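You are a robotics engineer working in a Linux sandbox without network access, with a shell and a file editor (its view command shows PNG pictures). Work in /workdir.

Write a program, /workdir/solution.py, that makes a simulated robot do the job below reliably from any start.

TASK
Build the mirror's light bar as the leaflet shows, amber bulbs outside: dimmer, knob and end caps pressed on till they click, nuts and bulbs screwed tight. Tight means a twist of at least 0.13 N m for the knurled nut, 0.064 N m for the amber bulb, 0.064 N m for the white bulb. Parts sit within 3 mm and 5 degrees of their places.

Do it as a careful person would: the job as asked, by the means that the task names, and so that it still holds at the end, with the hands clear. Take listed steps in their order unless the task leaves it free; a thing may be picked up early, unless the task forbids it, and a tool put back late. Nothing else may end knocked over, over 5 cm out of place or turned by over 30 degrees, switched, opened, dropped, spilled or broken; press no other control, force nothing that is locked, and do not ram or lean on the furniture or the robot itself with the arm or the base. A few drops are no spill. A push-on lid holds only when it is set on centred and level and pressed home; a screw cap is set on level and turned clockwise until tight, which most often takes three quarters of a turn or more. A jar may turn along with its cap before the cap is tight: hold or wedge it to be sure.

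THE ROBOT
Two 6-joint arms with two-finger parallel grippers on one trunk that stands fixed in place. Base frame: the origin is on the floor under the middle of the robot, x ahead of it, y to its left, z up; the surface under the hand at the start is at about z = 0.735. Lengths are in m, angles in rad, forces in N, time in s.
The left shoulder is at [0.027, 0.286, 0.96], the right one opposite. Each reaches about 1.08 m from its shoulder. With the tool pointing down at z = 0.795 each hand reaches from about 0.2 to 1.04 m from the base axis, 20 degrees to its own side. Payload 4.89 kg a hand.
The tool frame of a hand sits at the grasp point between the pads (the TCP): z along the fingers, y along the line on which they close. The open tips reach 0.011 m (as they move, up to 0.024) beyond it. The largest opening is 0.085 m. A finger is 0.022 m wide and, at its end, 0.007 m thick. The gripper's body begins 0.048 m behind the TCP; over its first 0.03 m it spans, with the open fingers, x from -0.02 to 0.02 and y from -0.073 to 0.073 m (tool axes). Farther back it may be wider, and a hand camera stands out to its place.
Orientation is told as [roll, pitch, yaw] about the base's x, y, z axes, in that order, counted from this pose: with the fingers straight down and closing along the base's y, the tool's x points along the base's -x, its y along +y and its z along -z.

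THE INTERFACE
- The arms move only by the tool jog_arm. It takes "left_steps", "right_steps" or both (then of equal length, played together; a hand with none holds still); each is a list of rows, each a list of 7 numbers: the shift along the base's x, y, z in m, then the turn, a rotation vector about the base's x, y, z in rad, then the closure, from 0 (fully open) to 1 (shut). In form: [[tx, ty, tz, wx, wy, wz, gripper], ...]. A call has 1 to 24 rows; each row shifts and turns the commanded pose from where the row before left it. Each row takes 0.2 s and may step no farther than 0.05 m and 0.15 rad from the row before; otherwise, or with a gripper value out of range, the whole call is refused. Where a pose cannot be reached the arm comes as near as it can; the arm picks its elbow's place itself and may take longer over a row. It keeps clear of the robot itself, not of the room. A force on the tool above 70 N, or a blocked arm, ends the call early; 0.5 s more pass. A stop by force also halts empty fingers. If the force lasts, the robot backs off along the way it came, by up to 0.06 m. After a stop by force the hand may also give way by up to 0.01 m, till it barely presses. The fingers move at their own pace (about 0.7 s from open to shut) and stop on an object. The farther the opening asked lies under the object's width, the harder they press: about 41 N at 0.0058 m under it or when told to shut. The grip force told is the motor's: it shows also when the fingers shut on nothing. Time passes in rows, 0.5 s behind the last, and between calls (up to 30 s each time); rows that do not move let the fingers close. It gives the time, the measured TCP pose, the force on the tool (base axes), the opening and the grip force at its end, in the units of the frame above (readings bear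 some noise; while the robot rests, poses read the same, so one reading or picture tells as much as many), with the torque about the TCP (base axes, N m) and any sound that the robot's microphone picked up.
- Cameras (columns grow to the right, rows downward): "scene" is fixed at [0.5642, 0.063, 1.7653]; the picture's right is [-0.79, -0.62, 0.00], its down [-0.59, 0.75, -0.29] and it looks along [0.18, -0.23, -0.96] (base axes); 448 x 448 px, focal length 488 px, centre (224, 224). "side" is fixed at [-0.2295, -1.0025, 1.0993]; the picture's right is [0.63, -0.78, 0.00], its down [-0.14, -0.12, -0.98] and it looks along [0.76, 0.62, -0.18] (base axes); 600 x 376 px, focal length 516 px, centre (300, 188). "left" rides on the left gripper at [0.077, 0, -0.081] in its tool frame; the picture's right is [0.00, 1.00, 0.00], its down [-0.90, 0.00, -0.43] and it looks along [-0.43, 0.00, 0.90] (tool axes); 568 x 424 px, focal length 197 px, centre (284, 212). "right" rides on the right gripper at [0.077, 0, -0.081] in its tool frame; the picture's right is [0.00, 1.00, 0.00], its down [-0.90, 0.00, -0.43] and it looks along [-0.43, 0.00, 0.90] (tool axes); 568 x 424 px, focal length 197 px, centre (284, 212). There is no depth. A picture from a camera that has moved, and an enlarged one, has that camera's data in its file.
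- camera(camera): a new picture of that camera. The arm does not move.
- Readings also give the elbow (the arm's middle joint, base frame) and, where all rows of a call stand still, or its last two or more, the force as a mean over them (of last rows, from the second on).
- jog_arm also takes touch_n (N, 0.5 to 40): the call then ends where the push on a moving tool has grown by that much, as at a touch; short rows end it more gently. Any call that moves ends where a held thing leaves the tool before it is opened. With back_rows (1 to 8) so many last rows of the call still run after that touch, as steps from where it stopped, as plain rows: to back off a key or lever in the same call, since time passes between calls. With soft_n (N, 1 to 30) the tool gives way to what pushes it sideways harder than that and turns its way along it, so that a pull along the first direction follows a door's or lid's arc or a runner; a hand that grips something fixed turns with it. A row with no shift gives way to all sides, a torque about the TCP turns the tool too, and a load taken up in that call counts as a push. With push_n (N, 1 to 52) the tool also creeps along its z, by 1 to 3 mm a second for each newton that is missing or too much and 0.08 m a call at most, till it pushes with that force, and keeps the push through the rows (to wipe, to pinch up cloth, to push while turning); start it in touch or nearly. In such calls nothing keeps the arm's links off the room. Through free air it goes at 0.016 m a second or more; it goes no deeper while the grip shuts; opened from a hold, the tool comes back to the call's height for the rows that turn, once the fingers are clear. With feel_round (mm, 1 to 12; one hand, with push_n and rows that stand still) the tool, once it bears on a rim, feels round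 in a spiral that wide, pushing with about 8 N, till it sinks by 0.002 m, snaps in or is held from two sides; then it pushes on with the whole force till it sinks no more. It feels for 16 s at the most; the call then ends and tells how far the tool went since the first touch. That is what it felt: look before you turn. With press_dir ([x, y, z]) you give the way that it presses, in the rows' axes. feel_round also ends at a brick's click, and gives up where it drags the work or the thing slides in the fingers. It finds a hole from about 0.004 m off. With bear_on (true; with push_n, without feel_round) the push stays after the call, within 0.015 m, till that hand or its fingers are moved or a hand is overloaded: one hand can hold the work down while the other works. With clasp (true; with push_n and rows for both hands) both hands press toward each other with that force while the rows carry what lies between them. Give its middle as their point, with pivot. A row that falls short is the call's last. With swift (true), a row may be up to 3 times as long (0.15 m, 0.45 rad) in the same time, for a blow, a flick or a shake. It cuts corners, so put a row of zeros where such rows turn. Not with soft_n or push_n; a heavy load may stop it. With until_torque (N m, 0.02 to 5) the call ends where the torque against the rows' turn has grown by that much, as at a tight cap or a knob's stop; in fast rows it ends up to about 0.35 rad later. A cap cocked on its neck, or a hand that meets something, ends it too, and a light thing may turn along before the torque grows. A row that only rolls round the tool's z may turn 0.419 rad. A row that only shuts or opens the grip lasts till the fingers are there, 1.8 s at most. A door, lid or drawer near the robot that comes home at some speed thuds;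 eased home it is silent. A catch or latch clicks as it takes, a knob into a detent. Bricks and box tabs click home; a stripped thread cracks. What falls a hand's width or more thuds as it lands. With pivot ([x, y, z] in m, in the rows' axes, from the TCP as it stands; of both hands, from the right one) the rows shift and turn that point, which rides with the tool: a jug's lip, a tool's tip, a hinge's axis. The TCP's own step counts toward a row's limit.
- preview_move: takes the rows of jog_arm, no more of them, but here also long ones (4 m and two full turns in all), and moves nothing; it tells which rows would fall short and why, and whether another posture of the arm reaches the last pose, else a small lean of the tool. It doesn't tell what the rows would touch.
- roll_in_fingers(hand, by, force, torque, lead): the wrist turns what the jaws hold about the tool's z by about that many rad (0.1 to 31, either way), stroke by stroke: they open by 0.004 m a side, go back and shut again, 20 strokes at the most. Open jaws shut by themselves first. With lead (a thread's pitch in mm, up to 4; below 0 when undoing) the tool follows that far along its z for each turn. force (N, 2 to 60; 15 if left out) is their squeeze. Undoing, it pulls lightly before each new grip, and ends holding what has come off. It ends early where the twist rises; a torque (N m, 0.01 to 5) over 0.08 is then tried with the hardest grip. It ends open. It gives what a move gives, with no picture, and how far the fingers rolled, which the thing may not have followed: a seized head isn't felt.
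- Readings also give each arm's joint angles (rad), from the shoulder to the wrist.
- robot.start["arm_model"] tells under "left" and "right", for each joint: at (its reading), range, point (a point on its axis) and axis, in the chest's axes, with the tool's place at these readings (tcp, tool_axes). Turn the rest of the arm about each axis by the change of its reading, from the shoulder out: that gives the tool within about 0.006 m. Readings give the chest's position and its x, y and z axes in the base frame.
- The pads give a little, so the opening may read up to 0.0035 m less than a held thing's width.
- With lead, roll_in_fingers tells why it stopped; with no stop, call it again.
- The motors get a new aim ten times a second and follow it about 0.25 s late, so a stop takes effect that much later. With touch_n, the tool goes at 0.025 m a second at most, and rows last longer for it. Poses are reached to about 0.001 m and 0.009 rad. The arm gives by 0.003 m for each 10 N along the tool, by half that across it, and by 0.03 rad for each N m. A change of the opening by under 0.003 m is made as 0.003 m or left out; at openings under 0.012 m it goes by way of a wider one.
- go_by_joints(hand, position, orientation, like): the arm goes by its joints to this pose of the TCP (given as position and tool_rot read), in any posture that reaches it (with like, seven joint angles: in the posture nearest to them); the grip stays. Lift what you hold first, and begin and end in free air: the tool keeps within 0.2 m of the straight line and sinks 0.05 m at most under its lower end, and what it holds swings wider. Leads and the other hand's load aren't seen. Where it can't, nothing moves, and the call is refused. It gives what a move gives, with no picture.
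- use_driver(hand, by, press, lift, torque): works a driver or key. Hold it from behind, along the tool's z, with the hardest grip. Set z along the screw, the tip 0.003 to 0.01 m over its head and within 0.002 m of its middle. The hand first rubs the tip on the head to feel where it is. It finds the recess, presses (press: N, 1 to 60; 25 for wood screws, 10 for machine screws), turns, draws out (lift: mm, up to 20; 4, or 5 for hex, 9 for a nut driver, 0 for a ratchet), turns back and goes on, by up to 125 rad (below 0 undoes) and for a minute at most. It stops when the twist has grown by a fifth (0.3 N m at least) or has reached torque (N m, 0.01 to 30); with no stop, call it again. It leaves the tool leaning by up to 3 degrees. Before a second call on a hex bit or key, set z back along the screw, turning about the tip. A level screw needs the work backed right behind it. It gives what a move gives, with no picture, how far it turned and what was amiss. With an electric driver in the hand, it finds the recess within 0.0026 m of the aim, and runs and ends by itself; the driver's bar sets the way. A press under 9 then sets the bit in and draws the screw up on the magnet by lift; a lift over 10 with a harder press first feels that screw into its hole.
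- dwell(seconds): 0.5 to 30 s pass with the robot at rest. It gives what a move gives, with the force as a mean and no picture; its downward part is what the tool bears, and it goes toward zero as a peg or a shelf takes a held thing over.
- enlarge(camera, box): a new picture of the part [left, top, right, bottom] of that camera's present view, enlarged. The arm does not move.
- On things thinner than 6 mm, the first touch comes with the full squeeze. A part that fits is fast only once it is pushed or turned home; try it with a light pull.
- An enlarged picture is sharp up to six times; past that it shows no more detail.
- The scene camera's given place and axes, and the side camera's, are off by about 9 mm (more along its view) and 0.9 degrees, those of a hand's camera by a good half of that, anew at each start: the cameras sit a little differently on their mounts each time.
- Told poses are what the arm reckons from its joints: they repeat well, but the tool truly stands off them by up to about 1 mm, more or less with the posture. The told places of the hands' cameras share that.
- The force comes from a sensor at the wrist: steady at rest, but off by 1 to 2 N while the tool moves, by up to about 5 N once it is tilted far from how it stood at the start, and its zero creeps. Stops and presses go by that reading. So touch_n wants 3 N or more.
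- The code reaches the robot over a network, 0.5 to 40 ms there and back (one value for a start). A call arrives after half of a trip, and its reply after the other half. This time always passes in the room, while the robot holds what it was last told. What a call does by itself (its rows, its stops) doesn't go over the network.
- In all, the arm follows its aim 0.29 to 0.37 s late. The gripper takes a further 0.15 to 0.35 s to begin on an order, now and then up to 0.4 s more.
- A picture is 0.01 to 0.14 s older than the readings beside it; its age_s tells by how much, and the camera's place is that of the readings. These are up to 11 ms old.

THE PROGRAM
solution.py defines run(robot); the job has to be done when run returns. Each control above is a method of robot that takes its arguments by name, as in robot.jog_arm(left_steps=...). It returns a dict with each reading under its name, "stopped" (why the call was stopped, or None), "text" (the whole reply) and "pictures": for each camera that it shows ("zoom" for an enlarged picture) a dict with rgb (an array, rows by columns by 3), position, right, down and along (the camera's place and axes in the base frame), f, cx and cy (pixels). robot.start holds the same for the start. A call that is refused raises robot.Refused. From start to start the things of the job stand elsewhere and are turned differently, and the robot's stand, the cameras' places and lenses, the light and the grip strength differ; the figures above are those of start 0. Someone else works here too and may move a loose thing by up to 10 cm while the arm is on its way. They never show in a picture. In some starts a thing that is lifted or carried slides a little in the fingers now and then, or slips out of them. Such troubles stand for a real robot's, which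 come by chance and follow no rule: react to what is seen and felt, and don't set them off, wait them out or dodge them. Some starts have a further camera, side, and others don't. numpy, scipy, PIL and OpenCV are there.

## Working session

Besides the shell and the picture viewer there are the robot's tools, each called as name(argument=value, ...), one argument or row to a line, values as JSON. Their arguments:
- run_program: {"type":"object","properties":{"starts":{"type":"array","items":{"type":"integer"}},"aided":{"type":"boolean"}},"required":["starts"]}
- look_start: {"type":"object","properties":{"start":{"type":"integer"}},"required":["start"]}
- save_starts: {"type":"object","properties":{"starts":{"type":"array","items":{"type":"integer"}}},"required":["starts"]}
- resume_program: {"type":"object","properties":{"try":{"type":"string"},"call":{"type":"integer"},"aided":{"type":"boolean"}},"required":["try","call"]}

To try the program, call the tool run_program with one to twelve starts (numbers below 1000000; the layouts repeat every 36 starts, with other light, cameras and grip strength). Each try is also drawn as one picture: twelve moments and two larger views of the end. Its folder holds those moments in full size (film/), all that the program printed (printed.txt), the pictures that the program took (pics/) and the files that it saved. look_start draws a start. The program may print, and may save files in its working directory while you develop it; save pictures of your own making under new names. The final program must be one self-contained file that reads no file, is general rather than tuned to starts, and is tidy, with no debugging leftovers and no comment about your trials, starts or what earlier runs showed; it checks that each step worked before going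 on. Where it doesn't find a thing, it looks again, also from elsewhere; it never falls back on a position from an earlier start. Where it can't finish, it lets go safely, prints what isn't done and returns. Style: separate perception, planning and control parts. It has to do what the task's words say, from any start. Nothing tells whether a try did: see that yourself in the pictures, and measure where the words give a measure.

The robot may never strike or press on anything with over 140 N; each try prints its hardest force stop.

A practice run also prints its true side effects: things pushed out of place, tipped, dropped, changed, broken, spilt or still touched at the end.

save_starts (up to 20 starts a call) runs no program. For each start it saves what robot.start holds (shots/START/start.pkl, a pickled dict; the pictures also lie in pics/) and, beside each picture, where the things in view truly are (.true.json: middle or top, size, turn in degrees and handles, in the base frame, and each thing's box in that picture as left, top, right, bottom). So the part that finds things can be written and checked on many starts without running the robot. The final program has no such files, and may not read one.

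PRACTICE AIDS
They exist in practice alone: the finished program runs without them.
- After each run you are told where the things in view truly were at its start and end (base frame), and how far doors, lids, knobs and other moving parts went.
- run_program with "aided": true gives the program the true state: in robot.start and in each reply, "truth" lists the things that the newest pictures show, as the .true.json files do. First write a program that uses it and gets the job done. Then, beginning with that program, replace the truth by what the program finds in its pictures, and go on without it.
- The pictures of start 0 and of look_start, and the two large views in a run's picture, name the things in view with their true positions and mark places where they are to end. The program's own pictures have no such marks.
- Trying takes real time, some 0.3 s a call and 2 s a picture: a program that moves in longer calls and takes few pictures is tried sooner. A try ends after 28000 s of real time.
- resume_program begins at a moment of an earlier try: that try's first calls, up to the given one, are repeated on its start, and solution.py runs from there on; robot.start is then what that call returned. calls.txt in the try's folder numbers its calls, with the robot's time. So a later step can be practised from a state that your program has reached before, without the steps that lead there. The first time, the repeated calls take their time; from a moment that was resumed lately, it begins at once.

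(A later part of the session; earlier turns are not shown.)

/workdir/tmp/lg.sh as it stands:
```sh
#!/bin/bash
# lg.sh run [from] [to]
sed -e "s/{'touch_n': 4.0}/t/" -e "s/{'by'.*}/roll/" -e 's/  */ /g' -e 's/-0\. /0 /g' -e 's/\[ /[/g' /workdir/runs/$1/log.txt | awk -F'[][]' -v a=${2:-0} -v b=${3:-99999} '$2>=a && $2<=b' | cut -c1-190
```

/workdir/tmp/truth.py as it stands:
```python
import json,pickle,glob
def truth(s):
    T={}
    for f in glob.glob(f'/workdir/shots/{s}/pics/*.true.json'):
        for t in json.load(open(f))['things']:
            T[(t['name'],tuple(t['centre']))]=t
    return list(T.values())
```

```bash
cd /workdir && cat src/44_plan.py
```

```text
@dataclass
class Fitting:
    """How a kind of part goes on; heights are in mm above its seat."""
    entry: float  # where it first meets the rail's pins, studs or sockets
    caught: float  # below this they hold it in line
    most_tilt: float  # of the tool that brings it, in degrees
    clicks: bool = False
    thread: float = 0.0  # where its thread takes
    lead: float = 0.0
    torque: float = 0.0

    @property
    def force(self):
        return 26 if self.clicks else 8


FITTINGS = {
    "dimmer": Fitting(8, 4, 1, clicks=True),
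    "cover": Fitting(32, 9, 26),
    "nut": Fitting(11, 8, 1, thread=5, lead=0.8, torque=0.18),
    "knob": Fitting(11, 6, 1, clicks=True),
    "cap": Fitting(11, 6, 1, clicks=True),
    "rosette": Fitting(29, 12, 26),
    "sleeve": Fitting(19, 8, 38),
    "bulb": Fitting(20, 14, 76, thread=8.4, lead=2.8, torque=0.1),
}


@dataclass
class Seat:
    """A part's place in the rail's frame, in mm."""
    kind: str
    x: float
    height: float

    @property
    def fitting(self):
        return FITTINGS[self.kind.split()[-1]]

    @property
    def pose(self):
        return pose((self.x * MM, 0, self.height * MM), turn(UP * np.pi / 2) if self.kind == "cap" else None)

    def carries(self, rail, thing):
        """Whether a part stands on this seat's pins, stud or socket already."""
        off = inverse(rail @ self.pose) @ thing.pose
        return (thing.kind == self.kind and off[2, 2] > 0.985 and np.hypot(*off[:2, 3]) < 0.003
                and off[2, 3] < self.fitting.caught * MM)

    def __str__(self):
        return f"the {self.kind} at {self.x:+.0f} mm"


# The leaflet's steps, in their order.
LEAFLET = [
    [Seat("dimmer", 0, BASE_TOP)],
    [Seat("cover", 0, BASE_TOP)],
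    [Seat("nut", x, COVER_TOP) for x in STUDS],
    [Seat("knob", 0, COVER_TOP + 3)] + [Seat("cap", x, BASE_TOP) for x in CAP_PLACES],
    [Seat("rosette", x, COVER_TOP) for x in SOCKETS],
    [Seat("sleeve", x, COVER_TOP + 10) for x in SOCKETS],
    [Seat(f"{colour} bulb", x, 110) for colour, x in zip(("amber", "white", "white", "amber"), SOCKETS)],
]

BOXES = ("dimmer", "cap", "cover")
TILTS = np.array([0, -12, 12, -25, 25, -37, 37, -45, 45, -53, 53]) * DEG
YAWS = np.arange(24) * 15 * DEG
TIP_ROOM = 0.0018
HOVER = 0.045


@dataclass
class Move:
    """How a hand takes a part (`grasp` is the tool's pose in the part's frame) and where it brings it.

    With a seat, the part is fitted there; otherwise it is set down at the goal, or pulled there over the bench.
    """
    thing: Thing
    hand: str
    grasp: np.ndarray
    width: float
    opening: float
    cost: float
    goal: np.ndarray = None
    seat: Seat = None
    pulled: bool = False


def grip_axes(thing):
    """Axes of the tool whose pads would lie flat on a part, or touch it on a diameter."""
    axes = thing.pose[:3, :3]
    if "bulb" in thing.kind:
        every = [turn(UP * yaw) @ turn(EX * roll * DEG) @ tool_axes(0, tilt)
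                 for yaw in YAWS for roll in (0, -18, 18, -28, 28) for tilt in TILTS]
        return [a for a in every if abs(a[:, 1] @ axes[:, 2]) < 0.42]
    if thing.kind in BOXES:
        sides = {"cover": (1,), "dimmer": (0, 1), "cap": (0, 1, 2)}[thing.kind]
        lines = [sign * axes[:, k] for k in sides for sign in (1, -1)]
    else:
        level = unit(np.cross(axes[:, 2], EY if abs(axes[2, 2]) > 0.99 else UP))
        lines = [turn(axes[:, 2] * yaw) @ level for yaw in YAWS]
    downs = [(y, unit(y * y[2] - UP)) for y in lines if abs(y[2]) < 0.48]
    return [np.c_[np.cross(y, z), y, z] @ turn(EY * tilt) for y, z in downs for tilt in TILTS]


def grips(thing, up):
    """Triples (tool pose, width, cost) of grips whose tips stay off the ground, now and when `up` points up."""
    main, points, centre = apply(thing.pose, thing.shape.solids[0].points), thing.points, thing.middle
    deepest = 0.6 * thing.shape.middle[2]
    shifts = {"cover": range(-100, 101, 20), "rosette": (0, -4.5, 4.5, -8.5, 8.5)}.get(thing.kind, (0, -4.5, 4.5))
    choices = [(shift * MM, deepest) for shift in shifts]
    if "bulb" in thing.kind:
        centre, deepest, choices = thing.pose[:3, 3], 0.014, [(0, 0.014), (0, 0.005)]
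    floors = [(normal, (points @ normal).min() + TIP_ROOM) for normal in (UP, thing.pose[:3, :3] @ up)]
    least = 0.002 if floors[1][0][2] > 0.5 else -0.003 if thing.kind in BOXES else 0.001
    for axes, (shift, depth) in itertools.product(grip_axes(thing), choices):
        x, y, z = axes.T
        width = 2 * GLOBE * MM if "bulb" in thing.kind else round(np.ptp(main @ y), 3)
        start = centre + shift * (unit(x * (1, 1, 0)) if thing.kind == "cover" else x)
        for normal, level in floors:
            corner = start @ normal - 0.011 * abs(normal @ x) - (width / 2 + 0.0105) * abs(normal @ y)
            depth = min(depth, (corner - level) / max(-normal @ z, 0.05))
        if depth > least:
            off_centre = (shift / 0.06) ** 2 if thing.kind == "cover" else abs(shift) / 0.02
            cost = (0.6 * (angle_between(z, -UP) / (45 * DEG)) ** 2 + 2 * abs(y[2]) + off_centre
                    + ramp(depth, min(deepest, 0.008), 0.0) + ramp(depth, 0.002, -0.003))
            if "bulb" in thing.kind and not thing.upright:
                cost += 1.5 * ramp(x @ thing.pose[:3, 2], -0.25, 0.0)  # the globe would hide the base from the camera
            yield pose(start + (depth - finger_reach(width)) * z, axes), width, cost


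def way_out(tools):
    """The direction in which open fingers leave a part: as nearly upward as they can without brushing it."""
    closing = tools[..., :3, 1]
    return unit(UP - closing * closing[..., 2:])


def strain(arm, tools, rise):
    """A cost for working at some tool poses and above them; infinite where that is out of reach."""
    joints, above = arm.solve(tools), arm.solve(shifted(tools, rise))
    cost = ramp(np.minimum(joints[..., 2], above[..., 2]), 0.75, 0.25) + 0.5 * ramp(np.abs(joints[..., 5]), 1.4, 3.0)
    return np.where(np.isfinite(cost), cost, np.inf)


def crowding(arm, space, tools, opening):
    """A cost for having the open gripper at some tool poses; infinite where it would touch something."""
    body = gripper_skin(round(opening, 3))
    room = np.minimum(space.clearance(arm, tools, body, 5),
                      space.clearance(arm, shifted(tools, 0.02 * way_out(tools)), body, 5))
    return np.where(room > 0.0008, 3 * ramp(room, 0.008, 0.0) ** 2, np.inf)


def picks(arms, space, thing, up):
    """The ways to take a part that are in reach and clear, the best first."""
    options, moves = list(grips(thing, up)), []
    for (hand, arm), width in itertools.product(arms.items(), {width for _, width, _ in options}):
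        tools, costs = (np.array([option[k] for option in options if option[1] == width]) for k in (0, 2))
        costs = costs + strain(arm, tools, HOVER * way_out(tools))
        tools, costs = tools[np.isfinite(costs)], costs[np.isfinite(costs)]
        if len(tools):
            openings = width + np.array([0.014, 0.007])
            extra = np.array([crowding(arm, space, tools, opening) for opening in openings]) + [[0], [0.5]]
            moves += [Move(thing, hand, inverse(thing.pose) @ tool, width, openings[k], cost)
                      for tool, k, cost in zip(tools, extra.argmin(0), costs + extra.min(0)) if np.isfinite(cost)]
    return sorted(moves, key=lambda move: move.cost)


def deliveries(arms, space, moves, goals, most_tilt, rise):
    """For each goal that one of the moves can take its part to, the best such move."""
    best = {}
    for hand, width in {(move.hand, move.width) for move in moves}:
        own = [move for move in moves if (move.hand, move.width) == (hand, width)]
        tools = np.array(goals)[:, None] @ np.array([move.grasp for move in own])
        tilts = np.arccos(np.clip(-tools[..., 2, 2], -1, 1))
        costs = [move.cost for move in own] + strain(arms[hand], tools, rise * UP) + 0.6 * (tilts / (45 * DEG)) ** 2
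        costs[(tilts > most_tilt) | (np.abs(tools[..., 2, 1]) > 0.6)] = np.inf
        ranked = np.argsort(costs, axis=1)[:, :max(1200 // len(goals), 6)]
        pairs = [(g, m) for g, row in enumerate(ranked) for m in row if np.isfinite(costs[g, m])]
        if pairs:
            extras = crowding(arms[hand], space, shifted([tools[pair] for pair in pairs], 0.005 * UP), width + 0.007)
            for (g, m), extra in zip(pairs, extras):
                if costs[g, m] + extra < (best[g].cost if g in best else np.inf):
                    best[g] = replace(own[m], cost=costs[g, m] + extra, goal=goals[g])
    return sorted(best.values(), key=lambda move: move.cost)


def laid(thing, up):
    """A part's pose on the bench, with its middle over the origin, when the direction `up` of its own frame is up."""
    axes = Rotation.align_vectors([UP], [up])[0].as_matrix()
    return pose(np.r_[-(axes @ thing.shape.middle)[:2], -(thing.shape.points @ axes.T)[:, 2].min()], axes)


def next_ups(thing):
    """Directions of a part's own frame that may be up when it is set down again, the more useful first."""
    now = thing.pose[2, :3]
    if "bulb" in thing.kind:
        spins = YAWS[::6] if thing.upright else [heading(now)]
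        return [turn(UP * spin) @ (np.cos(BULB_LEAN), 0, np.sin(BULB_LEAN)) for spin in spins]
    if now[2] < -0.7:
        return [EY, -EY]
    side = unit(now * (np.eye(3)[np.abs(now[:2]).argmax()] if thing.kind in BOXES else (1, 1, 0)))
    return [UP] if thing.upright else [UP, side]


def outward(rail, seat):
    """The direction from the rail's middle toward a seat."""
    return np.sign(seat.x) * rail[:3, 0]


class Planner:
    """Finds the next move that brings one part nearer to its seat. After setbacks it varies its choice of grip."""

    def __init__(self, arms, scene, thing, setbacks=0):
        self.arms, self.scene, self.thing, self.setbacks = arms, scene, thing, setbacks
        self.space = Space(scene.heights([thing]))

    def picks(self, thing, up):
        chance, spread = np.random.default_rng(self.setbacks), np.clip(self.setbacks - 1, 0, 3)
        moves = picks(self.arms, self.space, thing, up)
        return sorted((replace(move, cost=move.cost + spread * chance.random()) for move in moves), key=lambda m: m.cost)

    def to_seat(self, thing, seat):
        """The best move straight to the seat, or None."""
        if not (thing.upright or "bulb" in thing.kind):
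            return None
        goals = [self.scene.rail @ seat.pose @ pose(axes=turn(UP * yaw))
                 for yaw in ((0, np.pi) if thing.kind in BOXES else YAWS)]
        if thing.kind == "cover":
            goals = [min(goals, key=lambda goal: angle_between(goal[:3, 0], thing.pose[:3, 0]))]
        moves = self.picks(thing, UP)
        groups = [(moves, goals)]
        if thing.kind == "cap":  # the fingers are wider than a cap, and must not stand out toward the cover
            groups = [([move for move in moves if (goal @ move.grasp - goal)[:3, 3] @ outward(self.scene.rail, seat) > 0.003],
                       [goal]) for goal in goals]
        found = [replace(move, seat=seat) for group in groups for move in deliveries(
            self.arms, self.space, *group, seat.fitting.most_tilt * DEG, seat.fitting.entry * MM + 0.03)]
        return min(found, key=lambda move: move.cost, default=None)

    def spots(self, near, kept_free=None):
        """Places on the bench, outside a zone to be kept free, with room for the part and for the fingers around it."""
        radius = np.linalg.norm(self.thing.shape.points - self.thing.shape.middle, axis=1).max()
        usable = self.scene.firm if kept_free is None else self.scene.firm & ~BENCH.footprint(kept_free)
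        firm = cv2.distanceTransform(usable.astype(np.uint8), cv2.DIST_L2, 5) * BENCH.cell
        room = np.minimum(self.space.layers[..., 0], firm + 0.008) - radius
        merit = np.minimum(room, 0.045) - 0.1 * np.linalg.norm(BENCH.xy - near, axis=-1)
        return [BENCH.xy[cell] for cell in BENCH.peaks(np.where(room > 0.014, merit, -1).astype(np.float32), -0.5, 0.03, 8)]

    def to_bench(self, moves, up, spots):
        """Those of some moves that can set the part down at one of the spots, the best first."""
        rest, ranked = laid(self.thing, up), []
        for rank, spot in enumerate(spots):
            found = deliveries(self.arms, self.space, moves, [flat(spot, yaw) @ rest for yaw in YAWS], 56 * DEG, HOVER)
            round_one = up @ UP > 0.9 and self.thing.kind not in BOXES
            ranked += [replace(move, cost=move.cost + 0.15 * rank) for move in found[:1 if round_one else 24]]
            if len(ranked) >= 40:
                break
        return sorted(ranked, key=lambda move: move.cost)

    def aside(self, kept_free):
        """A move that takes the part out of a zone, or None."""
        up = next_ups(self.thing)[-1]
        moves = self.picks(self.thing, up)[:150]
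        return next(iter(self.to_bench(moves, up, self.spots((0.66, self.thing.middle[1]), kept_free))), None)

    def toward(self, seat, thing=None, stops=2):
        """The first of the moves that lead to the seat by way of so many stops at most, with their whole cost; or None."""
        thing = thing or self.thing
        best = self.to_seat(thing, seat)
        if not stops or thing.kind == "cover" or (best and (best.cost < 4 or seat.carries(self.scene.rail, thing))):
            return best
        spots = self.spots((0.66, apply(self.scene.rail, seat.pose[:3, 3])[1] / 3))
        for further, up in itertools.product(range(stops), next_ups(thing)):
            tried = []
            for move in self.to_bench(self.picks(thing, up)[:150], up, spots):
                if len(tried) >= (5 if further else 10) or (best and best.cost < move.cost + 3):
                    break
                if all(gap(move.goal, other) > 0.02 or np.linalg.norm(turn_vector(move.goal @ inverse(other))) > 0.7
                       for other in tried):
                    tried.append(move.goal)
                    rest = self.toward(seat, Thing(thing.kind, move.goal), further)
                    if rest and (not best or move.cost + rest.cost + 1.5 < best.cost):
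                        best = replace(move, cost=move.cost + rest.cost + 1.5)
            if best and best.cost < 9:
                break
        return best


def pull(arms, scene, cover):
    """A move that draws the cover nearer with a finger in each of two of its holes, whatever lies in between; or None."""
    space = Space(scene.heights([thing for thing in scene.loose if thing.kind != "rack"]))
    inward = cover.pose[:3, 1] * -np.sign(cover.pose[0, 1])
    shifts = np.arange(0, 0.12, 0.01)[:, None] * inward
    needed = next((k for k, shift in enumerate(shifts) if any(
        move.cost < 3.5 for move in picks(arms, space, Thing("cover", shifted(cover.pose, shift)), UP)[:1])), len(shifts))
    moves = []
    for (hand, arm), along, tilt, side in itertools.product(arms.items(), (*STUDS, 0), np.array([25, 35, 45]) * DEG, (1, -1)):
        axes, depth = tool_axes(heading(side * inward), side * tilt), 0.021 * np.sin(tilt) * np.cos(tilt)
        corner = apply(cover.pose, (along * MM, 0, COVER_HEIGHT * MM - depth)) + inward * depth / np.tan(2 * tilt)
        tool = pose(corner + 0.011 * side * axes[:, 0] - finger_reach(FULL_OPENING) * axes[:, 2], axes)
        tools = np.array([shifted(tool, shift) for shift in shifts[:needed + 2]])
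        costs = strain(arm, tools, 0.025 * UP)
        if np.isfinite(costs[0]):
            last = np.cumprod(np.isfinite(costs + crowding(arm, space, tools, FULL_OPENING))).sum() - 1
            moves += [Move(cover, hand, inverse(cover.pose) @ tool, 0, FULL_OPENING, costs[0] + tilt - last,
                           shifted(cover.pose, shifts[last]), pulled=True)] if last > 1 else []
    return min(moves, key=lambda move: move.cost, default=None)


def zone_around(points, margin):
    return (points[:, None] + circle(margin, 0, count=8)).reshape(-1, 3)


def make_room(arms, scene, thing, zone):
    """A move that takes one of a part's neighbours, the nearest if it can, out of a zone around it; or None."""
    cells = BENCH.footprint(zone)
    inside = [other for other in scene.loose if other is not thing and other.kind not in ("rack", "cover")
              and cells[BENCH.index(other.points)].any()]
    inside.sort(key=lambda other: np.linalg.norm(other.middle - thing.middle))
    return next(filter(None, (Planner(arms, scene, other).aside(zone) for other in inside)), None)


def pairings(scene, seats):
    """Pairs of a part and a seat, the best first: parts that lie on the rail, then the rest from right to left."""
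    pairs = []
    for kind in sorted({seat.kind for seat in seats}):
        things = sorted((thing for thing in scene.loose if thing.kind == kind), key=lambda thing: thing.middle[1])
        places = sorted((seat for seat in seats if seat.kind == kind), key=lambda seat: (scene.rail @ seat.pose)[1, 3])
        for (i, thing), (k, seat) in itertools.product(enumerate(things), enumerate(places)):
            on_rail = thing.propped and abs(apply(inverse(scene.rail), thing.middle)[1]) < 0.045
            pairs.append(((not seat.carries(scene.rail, thing), not on_rail, abs(i - k),
                           gap(thing.pose, scene.rail @ seat.pose)), thing, seat))
    return [pair[1:] for pair in sorted(pairs, key=lambda pair: pair[0])]


def next_move(arms, scene, seats, setbacks):
    """The next move toward filling some seats, or None. Where seats or parts are hemmed in, it makes room first."""
    pairs, hemmed_in = pairings(scene, seats), []
    for scene.overlooked, (thing, seat) in itertools.product((0.0, 0.013), pairs):
        planner, seated = Planner(arms, scene, thing, setbacks), Thing(seat.kind, scene.rail @ seat.pose)
        if not planner.to_seat(seated, seat):
            hemmed_in.insert(0, seated)
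        elif move := planner.toward(seat):
            return move
        elif thing not in hemmed_in:
            hemmed_in.append(thing)
    for thing in hemmed_in:
        move, zone = None, zone_around(thing.points, 70)
        if thing.kind == "cover" and thing in scene.loose and (move := pull(arms, scene, thing)):
            fingers = apply(move.goal @ move.grasp, np.vstack(gripper_pieces(FULL_OPENING)[:6]))
            zone = zone_around(np.vstack([thing.points, apply(move.goal, thing.shape.points), fingers]), 10)
        if move := make_room(arms, scene, thing, zone) or move:
            return move
    return None


def screwing_grip(arms, space, thing):
    """The best grip from straight above on a part that stands on its thread."""
    moves = [move for move in picks(arms, space, thing, UP) if move.grasp[2, 2] < -0.999 and np.hypot(*move.grasp[:2, 3]) < MM]
    if not moves:
        raise Setback(f"no hand can turn the {thing.kind}")
    return moves[0]
```

```bash
cd /workdir && ls runs | tail -20; echo; tmp/lg.sh 024_start14 185 215; echo ...; tmp/lg.sh 024_start14 245 310
```

```text
020_start5
020_start9
021_start0
022_start1
022_start2
022_start3
022_start4
023_start1
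024_start10
024_start11
024_start12
024_start13
024_start14
024_start15
024_start16
024_start5
024_start6
024_start7
024_start8
024_start9

[185] opening 0.0 force 21.0
[188] held cap fit [-0.5 0. 0.7 0.2 -1.8 -0.2] sup 0.93 n 94 spread [1.2 0.4 1.4 0.4 2.3 0.4]
[188] rail True [0.4 1.3 -0.3] 0.05 sup 0.94 n 126 [0.62 0.11]
[190] held cap fit [-0.5 0. 0.7 0.1 -1.9 -0.2] sup 0.96 n 97 spread [1.2 0.4 1.3 0.4 2.3 0.4]
[192] l t z 57.6 F [0.8 0.3 0.3] op 0.058 
[192] feel err [-0.1 0 0.2 -0.1 -0.1 -0.1]
[194] l t z 41.9 F [0. 0.5 1.4] op 0.058 TOUCH stopped in row 5 (left hand)=the force on the tool changed by as much as was asked; the commanded pose now lies on the row's line, as far along
[194] feel err [0.1 0.2 4.5 -0.1 -0.1 0.3]
[195] l {'push_n': 26} z 34.1 F [-4.6 2.2 21.1] op 0.058 
[196] l {'push_n': 26} z 34.1 F [-5. 1. 27.] op 0.058 
[199] eased z 34.5 [1. -1.1 0.4]
[199] inserted True [0.4 0. -5.9 -0.3 0.1 0.3]
[199] TOP PRESS
[200] l {} z 34.5 F [0.5 0.3 0.2] op 0.0652 snap 
[203] l t z 67.3 F [0.5 0.2 1.3] op 0.0137 TOUCH stopped in row 5 (left hand)=the force on the tool changed by as much as was asked; the commanded pose now lies on the row's line, as far alo
[203] feel err [0. 0.3 3.1 0. 0.1 0 ]
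[204] l {'push_n': 42} z 66.5 F [-6.1 3.1 39.3] op 0.0199 
[205] l {} z 67.4 F [1. 0.2 2.3] op 0.0141 the held thing left the tool stopped in row 2 (left hand)=the held thing left the tool; the commanded pose is now the measured one
[205] eased z 67.4 [1. 0.2 2.3]
[210] rail True [0.6 0 -0.1] -0.11 sup 0.94 n 74 [0.73 0.27]
[210] seated? [0.3 0. 0. 0.4 0 -0.1] 0.68
[210] MOVE 1141s cap right at [0.933, -0.285] tilt 0,0 cost 6.9 -> [0.824, -0.026]
[214] part cap [0.4 -1.6 0 0. 0. -0.1] merit 0.38 sup 0.50
...
[246] part cap [0.3 -2.2 0 0. 0 -0.7] merit 0.36 sup 0.53
[248] r t z 24.3 F [-0.5 0. 0.6] op 0.072 
[248] feel err [0.9 -0.7 -0.7 -0.3 -0.2 -0.2]
[248] grip err [0.9 -0.7 -0.7 -0.3 -0.2 -0.2]
[249] opening 0.0 force 18.9
[252] held cap fit [0.3 -0.1 0.4 -0.1 -3.6 0.2] sup 0.93 n 92 spread [1.1 0.4 1.2 0.4 2.1 0.4]
[252] rail True [0.3 -1.5 0 ] -0.15 sup 0.95 n 126 [0.56 0.13]
[254] held cap fit [0.3 -0.1 0.4 -0.1 -3.5 0.1] sup 0.75 n 74 spread [1.1 0.4 1.2 0.5 2.1 0.4]
[256] r t z 56.5 F [-1. 0.6 0.8] op 0.058 
[256] feel err [0.2 -0.3 0.2 -0.1 0. -0.1]
[258] r t z 50.6 F [-1.3 0.2 1.8] op 0.058 TOUCH stopped in row 3 (right hand)=the force on the tool changed by as much as was asked; the commanded pose now lies on the row's line, as far al
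[258] feel err [0.3 0.4 14.3 -0.1 0. -0.1]
[259] r {'push_n': 26} z 36.0 F [-1.8 -1.4 6.3] op 0.058 
[260] r {'push_n': 26} z 34.0 F [-5.8 2.6 27.2] op 0.058 
[262] eased z 34.9 [-0.9 3.5 3.7]
[262] inserted True [-0.1 1.1 -4.4 0.2 -0.1 -0.1]
[262] TOP PRESS
[266] r t z 63.9 F [-0.8 0.3 0.9] op 0.0144 
[266] feel err [0. -0.5 -0.6 0 0. 0.2]
[267] r {'push_n': 42} z 42.9 F [2.7 -2.4 33.7] op 0.0167 
[268] r {'push_n': 42} z 39.0 F [1.9 -0.6 40.5] op 0.0213 
[269] r {} z 40.2 F [-2. -0.9 2.6] op 0.0188 the held thing left the tool stopped in row 2 (right hand)=the held thing left the tool; the commanded pose is now the measured one
[269] eased z 40.2 [-2. -0.9 2.6]
[274] rail False [-0.2 1. 0. ] -0.27 sup 0.47 n 28 [1.68 0.34]
[274] seated? [0.7 0.5 0.1 -0.1 0.8 -0.2] 0.43
[276] rail False [-1.5 0.9 0 ] -1.01 sup 0.57 n 165 [0.27 0.2 ]
[276] seated? [0.6 1. -0.7 -0.6 0.6 -0.2] 0.40
[278] rail False [-1.6 0.9 0.1] -0.96 sup 0.43 n 149 [0.27 0.22]
[278] seated? [0.7 1. -0.7 -0.6 0.7 -0.2] 0.32
[280] rail False [-1.8 1.1 0 ] 0.06 sup 0.33 n 136 [0.33 0.23]
[280] seated? [0.7 1. -0.8 -0.4 0.7 -0.2] 0.35
[280] SETBACK the cap at -198 mm is not seen in its place
[305] rail False [-3.1 1.7 -0.2] -0.36 sup 0.59 n 900 [0.11 0.12]
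```

```bash
cd /workdir && tmp/lg.sh 024_start12 228 256; cat tmp/trace.py
```

```text
[229] part cap [0 -1. -0.1 0. 0 0.4] merit 0.39 sup 0.55
[231] r t z 25.1 F [0.2 -0.2 0.3] op 0.072 
[231] feel err [0.5 0 0.1 0.1 0. 0. ]
[231] grip err [0.5 0 0.1 0.1 0. 0. ]
[232] opening 0.0 force 26.1
[235] held cap fit [-0.6 -0.2 0.6 0.1 -1. 0 ] sup 1.00 n 106 spread [0.8 0.3 1. 0.4 2.1 0.4]
[235] rail True [-0.3 -0.4 -0.1] -0.12 sup 0.94 n 106 [0.53 0.11]
[237] held cap fit [-0.2 0.2 -1.5 0.1 6.2 -0.1] sup 0.59 n 64 spread [1.1 0.4 1.3 0.5 3.5 0.4]
[239] r t z 54.9 F [0.1 -0.1 0.1] op 0.058 
[239] feel err [0.5 -0.1 -1.1 0.1 -0.3 -0.3]
[241] r t z 52.2 F [0.5 -0.4 1.7] op 0.058 TOUCH stopped in row 3 (right hand)=the force on the tool changed by as much as was asked; the commanded pose now lies on the row's line, as far al
[241] feel err [-0.3 0.2 16.2 -0.1 0.3 0.2]
[242] r {'push_n': 26} z 48.6 F [-2.4 0.8 23.1] op 0.058 
[243] eased z 43.4 [0.7 0.2 0. ]
[243] inserted True [-0.5 -0.8 4.4 -0.1 0.2 0.2]
[243] TOP PRESS
[247] r t z 70.1 F [0.4 -0.2 1.7] op 0.0136 TOUCH stopped in row 5 (right hand)=the force on the tool changed by as much as was asked; the commanded pose now lies on the row's line, as far a
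[247] feel err [0.1 0.5 5.7 -0.1 -0.1 0 ]
[248] r {'push_n': 42} z 68.4 F [-5.2 -4.5 40.3] op 0.012 snap 
[249] r {} z 68.8 F [1.1 0. 1.8] op 0.0132 the held thing left the tool stopped in row 2 (right hand)=the held thing left the tool; the commanded pose is now the measured one
[249] eased z 68.8 [1.1 0. 1.8]
[254] rail False [0.3 -0.9 0. ] 0.1 sup 0.72 n 49 [0.79 0.22]
[254] seated? [-0.1 0.2 0 -0.1 0.1 -0.1] 0.86
[254] MOVE 1157s rosette right at [0.617, -0.251] tilt 0,0 cost 0.0 -> the rosette at -142 mm


import pickle, time
np.set_printoptions(precision=2,suppress=True,linewidth=170)
LOG=open('log.txt','w'); T0=time.time(); NC=[0]; REC=[]; JOB=[None]
def log(*a): print(f'[{NC[0]}]',*a,file=LOG,flush=True)
def _wrap(cls,name,before=None,after=None):
    f=getattr(cls,name) if not isinstance(cls,dict) else cls[name]
    def g(*a,**k):
        if before: before(*a,**k)
        r=f(*a,**k)
        if after: after(r,*a,**k)
        return r
    if isinstance(cls,dict): cls[name]=g
    else: setattr(cls,name,g)
def d6(A,B): return np.r_[(A[:3,3]-B[:3,3])/MM,turn_vector(A@inverse(B))/DEG].round(1)
def _mv(r,link,control,**k):
    NC[0]+=1; rep=link.reply; h=k.get('hand') or ('left' if 'left_steps' in k else 'right')
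    opt={a:b for a,b in k.items() if 'steps' not in a and a not in('hand','press_dir')}
    if r or opt or rep.get('heard'):
        log('   ',h[0],opt,'z',round((rep[h+'_position'][2]-TABLE)/MM,1),'F',np.round(rep[h+'_wrist_force'],1),'op',rep[h+'_opening'],rep.get('heard') or '',(r or '').replace('the force on the tool changed by as much as was asked','TOUCH').split('): ')[-1].split(';')[0],*[f'{a}={b}' for a,b in rep.items() if not a.startswith(('left','right','chest')) and a not in('t','text','stopped','pictures','heard','truth')])
_wrap(Link,'move',after=_mv)
def _lk(v,hand,*a,**k):
    NC[0]+=1; v.n=NC[0]; REC.append((v.n,v.hand,v.tool,v.opening,v.f,v.centre+.5))
_wrap(Hand,'look',after=_lk)
G=globals(); EV=[]
def _fh(r,view,kind,held):
    log('  held',kind,'fit',np.r_[r[1].x[:3]/MM,r[1].x[3:]/DEG].round(1),f'sup {r[1].support:.2f} n {r[1].count}','spread',np.r_[r[1].spread[:3]/MM,r[1].spread[3:]/DEG].round(1)); EV.append(('held',view.n,kind,held))
_wrap(G,'fit_held',after=_fh)
LASTFIT=[None]
_wrap(G,'fit_on_bench',after=lambda r,*a,**k: LASTFIT.__setitem__(0,r[1]))
def _fr(r,lo,views,screens=()):
    f=LASTFIT[0]; log('  rail',r,(f.x[:3]/MM).round(1),round(f.x[5]/DEG,2),f'sup {f.support:.2f} n {f.count}',(f.spread[:2]/MM).round(2)); EV.append(('rail',views[-1].n,lo.scene.rail,[(t.kind,t.pose) for t in lo.scene.built]))
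_wrap(Lookout,'follow_rail',after=_fr)
INS=[False]
def _rp(r,views,guess,*a,**k):
    if len(views)==1: log('  part',guess.kind,d6(r.pose,guess.pose),f'merit {r.merit:.2f} sup {LASTFIT[0] and LASTFIT[0].support:.2f}'); EV.append(('part',views[0].n,guess.kind,guess.pose,r.pose))
_wrap(G,'refit_part',after=_rp)
_wrap(G,'find_on_axis',after=lambda r,views,kind,place,*a: log('  seated?',d6(r.pose,place),f'{r.merit:.2f}'))
def _co(f,m):
    tl=lambda T:f'{angle_between(T[:3,2],-UP)/DEG:.0f}'
    log(f'MOVE {time.time()-T0:.0f}s {m.thing.kind} {m.hand} at {m.thing.middle[:2].round(3).tolist()} tilt {tl(m.thing.pose@m.grasp)},{tl(m.goal@m.grasp)} cost {m.cost:.1f} ->',m.seat or ('pull' if m.pulled else m.goal[:2,3].round(3).tolist()))
_wrap(Fitter,'carry_out',before=_co)
_wrap(Hand,'grip',before=lambda h,m: log('  grip err',d6(h.tool,m.thing.pose@m.grasp)),after=lambda r,h,m: log('  opening',round((h.opening-m.width)/MM,1),'force',h.reading('grasp_force')))
def _ft(r,h,goal): log('    feel err',d6(h.tool,goal))
_wrap(Hand,'feel_to',after=_ft)
_wrap(Hand,'push',after=lambda r,h,*a,**k: log('    eased z',round((h.tool[2,3]-TABLE)/MM,1),h.reading('wrist_force').round(1)))
_wrap(Fitter,'insert',after=lambda r,f,h,seat,goal: log('  inserted',r,d6(h.tool@h.held,f.scene.rail@goal)))
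_wrap(G,'find_stray',after=lambda r,v,k,*a: log('  STRAY',k,r and (r.middle.round(4).tolist(),r.pose[:3,2].round(2).tolist(),round(float(r.merit),2))))
_wrap(Fitter,'press_on_top',before=lambda *a: log('  TOP PRESS'))
def _sv(r,lo,wanted,seats):
    sc=lo.scene; log(f'SURVEY {time.time()-T0:.0f}s',sc.rail[:2,3].round(4).tolist(),round(heading(sc.rail[:,0])/DEG,1),len(wanted),len(sc.loose)-1,' '.join(f'{t.kind[:3]}:{t.merit:.2f}' for t in sc.loose))
_wrap(Lookout,'survey',after=_sv)
def _dump():
    j=JOB[0]; pickle.dump(dict(rec=REC,ev=EV,mounts=j.hands['left'].link.mounts,states=STATES),open('D.pkl','wb'))
STATES={}
def _adv(j,seats,setbacks):
    sc=j.scene; JOB[0]=j
    if not any(h.move for h in j.hands.values()):
        STATES[NC[0]]=dict(rail=sc.rail,built=[(t.kind,t.pose) for t in sc.built],loose=[(t.kind,t.pose,t.merit,t.evidence) for t in sc.loose],maps=MAPS(sc),open=[(s.kind,s.x) for s in j.open_seats],asked={n:h.asked for n,h in j.hands.items()},doubt=j.in_doubt)
    _dump()
import zlib
_MC={}
def MAPS(sc):
    if id(sc.firm) not in _MC: _MC[id(sc.firm)]=(sc.firm,zlib.compress(pickle.dumps((sc.clutter,sc.firm))))
    return _MC[id(sc.firm)][1]
_wrap(Job,'advance',before=_adv)
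_S=Setback.__init__
def _si(self,*a): _S(self,*a); log('SETBACK',*a)
Setback.__init__=_si
_run=run
def run(robot):
    if RESUME:
        st=pickle.loads(zlib.decompress(bytes.fromhex(RESUME))); robot.start.setdefault('arm_model',st['start']['arm_model']); robot.start.setdefault('chest position',st['start']['chest position']); NC[0]=st['n']
        def init(r,j,robot):
            sc=j.scene; sc.rail=st['rail']; sc.built=[Thing(*a) for a in st['built']]; sc.loose=[Thing(*a) for a in st['loose']]; sc.clutter,sc.firm=pickle.loads(zlib.decompress(st['maps']))
            j.open_seats=[s for s in j.open_seats if (s.kind,s.x) in st['open']]; j.in_doubt=st['doubt']; j.lookout.calibrated=True
            for n,h in j.hands.items(): h.asked=st['asked'][n]
            h.link.mounts.update(st['mounts'])
        _wrap(Job,'__init__',after=init)
    try: _run(robot)
    finally:
        if JOB[0]: _dump()
        log(f'END {time.time()-T0:.0f}s')
```

```bash
cd /workdir && ls runs/024_start14 runs/024_start14/film; sed -n 195,206p runs/024_start14/calls.txt | cut -c1-260; sed -n 256,272p runs/024_start14/calls.txt | cut -c1-260; cat tmp/v.py
```

```text
runs/024_start14:
D.pkl
calls.txt
film
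film.png
log.txt
pics
printed.txt
solution.py

runs/024_start14/film:
00_0s.png
01_44s.png
02_87s.png
03_145s.png
04_209s.png
05_431s.png
06_631s.png
07_872s.png
08_1204s.png
09_1485s.png
10_1800s.png
11_2130s.png
195 733.2 s jog_arm
196 735.7 s jog_arm
197 736.9 s jog_arm
198 738.1 s jog_arm
199 739.4 s jog_arm
200 741.1 s jog_arm
201 742.9 s jog_arm
202 745.1 s jog_arm
203 747.0 s jog_arm
204 750.1 s jog_arm
205 752.0 s jog_arm
206 753.2 s jog_arm
256 869.4 s jog_arm
257 870.6 s jog_arm
258 871.9 s jog_arm
259 874.5 s jog_arm
260 876.9 s jog_arm
261 878.2 s jog_arm
262 879.4 s jog_arm
263 881.7 s jog_arm
264 883.6 s jog_arm
265 885.8 s jog_arm
266 887.6 s jog_arm
267 890.8 s jog_arm
268 893.2 s jog_arm
269 894.7 s jog_arm
270 896.0 s jog_arm
271 897.8 s jog_arm
272 899.6 s jog_arm
exec(open('/workdir/tmp/dev.py').read())
D,view=loadrun(sys.argv[1]); ns=list(map(int,sys.argv[2:]))
grid([overlay(D,view(n)) for n in ns],3 if len(ns)>4 else 2,sc=0.85 if len(ns)>4 else 1)
```

View /workdir/runs/024_start14/film.png

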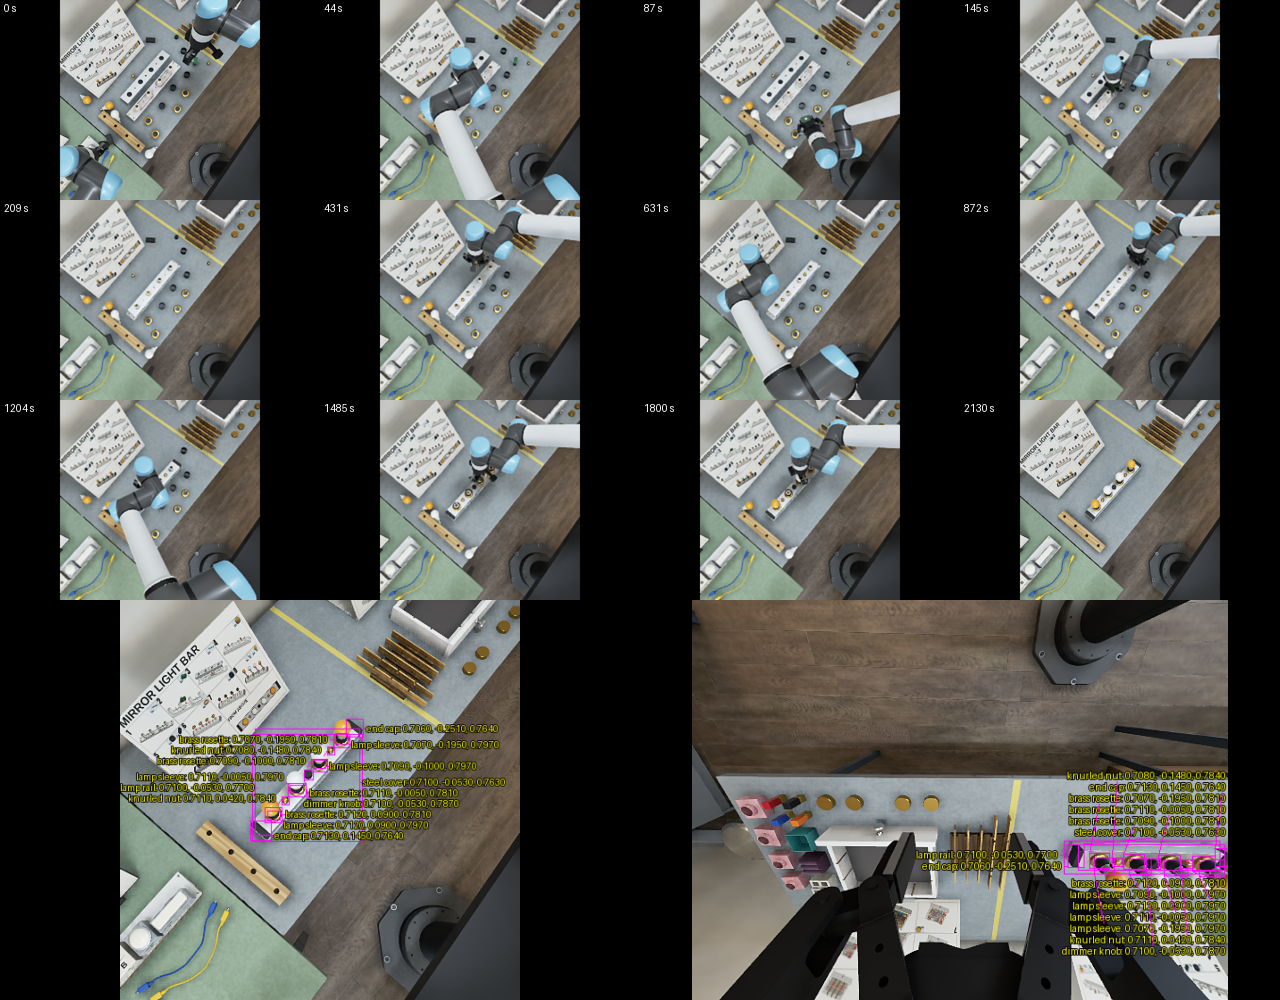

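```bash
cd /workdir && cat tmp/dev.py && python3 tmp/v.py 024_start14 252 254 274 276
```

```text
import glob,json,pickle,sys,os
from PIL import Image
for _f in sorted(glob.glob('/workdir/src/[0-8]*.py')): exec(compile(open(_f).read(),_f,'exec'))
np.set_printoptions(precision=4,suppress=True,linewidth=170)
TOOL_DOWN=np.diag([-1.,1,-1])
def toolof(st,h): return pose(st[h+'_position'],Rotation.from_euler('xyz',st[h+'_tool_rot']).as_matrix()@TOOL_DOWN)
def loadpic(f):
    p=json.load(open(f[:-4]+'.json')); p['rgb']=np.array(Image.open(f).convert('RGB')); return p
def camtool(p): return pose(p['position'],Rotation.from_matrix(np.array([p['right'],p['down'],p['along']]).T).as_matrix())@inverse(CAMERA_ON_TOOL)
def draw(view,items,scale=1,img=None,col=(255,0,255)):
    im=cv2.resize(view.rgb,None,fx=scale,fy=scale,interpolation=cv2.INTER_CUBIC) if img is None else img
    for shape,T in items:
        tc=inverse(view.camera)@T
        P,n,t=visible_outline(view,shape,tc,[])
        for q in view.pixels(apply(tc,P)):
            q=np.round((q+0.5)*scale-0.5).astype(int)
            if 0<=q[0]<im.shape[1] and 0<=q[1]<im.shape[0]: im[q[1],q[0]]=col
    return im
def grid(ims,nc,out='/workdir/tmp/g1.png',sc=1):
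    H=max(i.shape[0] for i in ims);W=max(i.shape[1] for i in ims); nr=(len(ims)+nc-1)//nc
    o=np.zeros((nr*H,nc*W,3),np.uint8)
    for k,i in enumerate(ims):
        if i.ndim==2: i=np.dstack([i]*3)
        o[k//nc*H:k//nc*H+i.shape[0],k%nc*W:k%nc*W+i.shape[1]]=i
    if sc!=1: o=cv2.resize(o,None,fx=sc,fy=sc,interpolation=cv2.INTER_AREA)
    Image.fromarray(o).save(out)
sys.path.insert(0,'/workdir/tmp')
from truth import truth
import time
def load(s,run='020'):
    D=pickle.load(open(f'/workdir/runs/{run}_start{s}/D.pkl','rb'))
    return [View(p,h,tool,op,D['mounts']) for t,h,tool,op,p in D['views']],D['rail']
SET=(0,5,9,10,12,15,16,21,26,32,33,34)
def mosaic(views,z,G=None):
    G=G or BENCH
    st=[]
    for v in views:
        px=G.pixels(v,TABLE+z); im=v.sample(v.smooth,px); m=v.sample(v.clear,px,nearest=True)>0
        im[~m]=np.nan; st.append(im)
    import warnings
    with warnings.catch_warnings():
        warnings.simplefilter('ignore'); return np.nan_to_num(np.nanmedian(st,0)).astype(np.uint8)
def load2(s):
    views,_=load(s); m,k=pickle.load(open('/workdir/tmp/cal.pkl','rb'))[s]; views[0].mounts.update(m)
    return views,[Thing(*a) for a in k]
NAMES={'dimmer':'dimmer module','cap':'end cap','nut':'knurled nut','knob':'dimmer knob','sleeve':'lamp sleeve','rosette':'brass rosette','cover':'steel cover'}
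WANT=['dimmer']+['nut','cap','amber bulb','white bulb']*2+['knob']+['rosette','sleeve']*4
def load3(s):
    views,known=load2(s); F=pickle.load(open('/workdir/tmp/found.pkl','rb'))[s]
    sc=Scene(); sc.rail=known[0].pose; sc.loose=known[1:]+[Thing(*a) for a in F]
    return views,sc
def showmap(sc,H=None):
    H=sc.heights() if H is None else H
    im=cv2.applyColorMap(np.clip(np.sqrt(H/0.18)*255,0,255).astype(np.uint8),cv2.COLORMAP_TURBO)[...,::-1].copy()
    im[(H==0)&sc.firm]=(200,200,200); im[(H==0)&~sc.firm]=(90,90,90)
    return im[::-1,::-1].copy()
def loadrun(name):
    D=pickle.load(open(f'/workdir/runs/{name}/D.pkl','rb')); R={r[0]:r for r in D['rec']}; FS=sorted(glob.glob(f'/workdir/runs/{name}/pics/*_zoom.png'),key=lambda f:int(os.path.basename(f).split('_')[0]))[-len(R):] if 'END' in open(f'/workdir/runs/{name}/log.txt').read()[-30:] else None
    def view(n):
        _,h,tool,op,f,c=R[n]; rgb=np.array(Image.open(FS[list(R).index(n)-0]).convert('RGB'))
        v=View(dict(rgb=rgb,f=f,cx=c[0],cy=c[1]),h,tool,op,D['mounts']); v.n=n; return v
    return D,view
def overlay(D,v):
    im=v.rgb.copy()
    for e in D['ev']:
        if e[1]!=v.n: continue
        if e[0]=='rail':
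            sc=Scene(); sc.rail=e[2]; sc.built=[Thing(*a) for a in e[3]]; im=draw(v,[(sc.rail_shape,sc.rail)],img=im)
        if e[0]=='held': im=draw(v,[(SHAPES[e[2]],v.tool@e[3])],img=im,col=(0,255,0))
        if e[0]=='part': im=draw(v,[(SHAPES[e[2]],e[4])],img=im,col=(0,255,255))
    cv2.putText(im,str(v.n),(3,14),0,0.5,(255,0,0),2); return im
```

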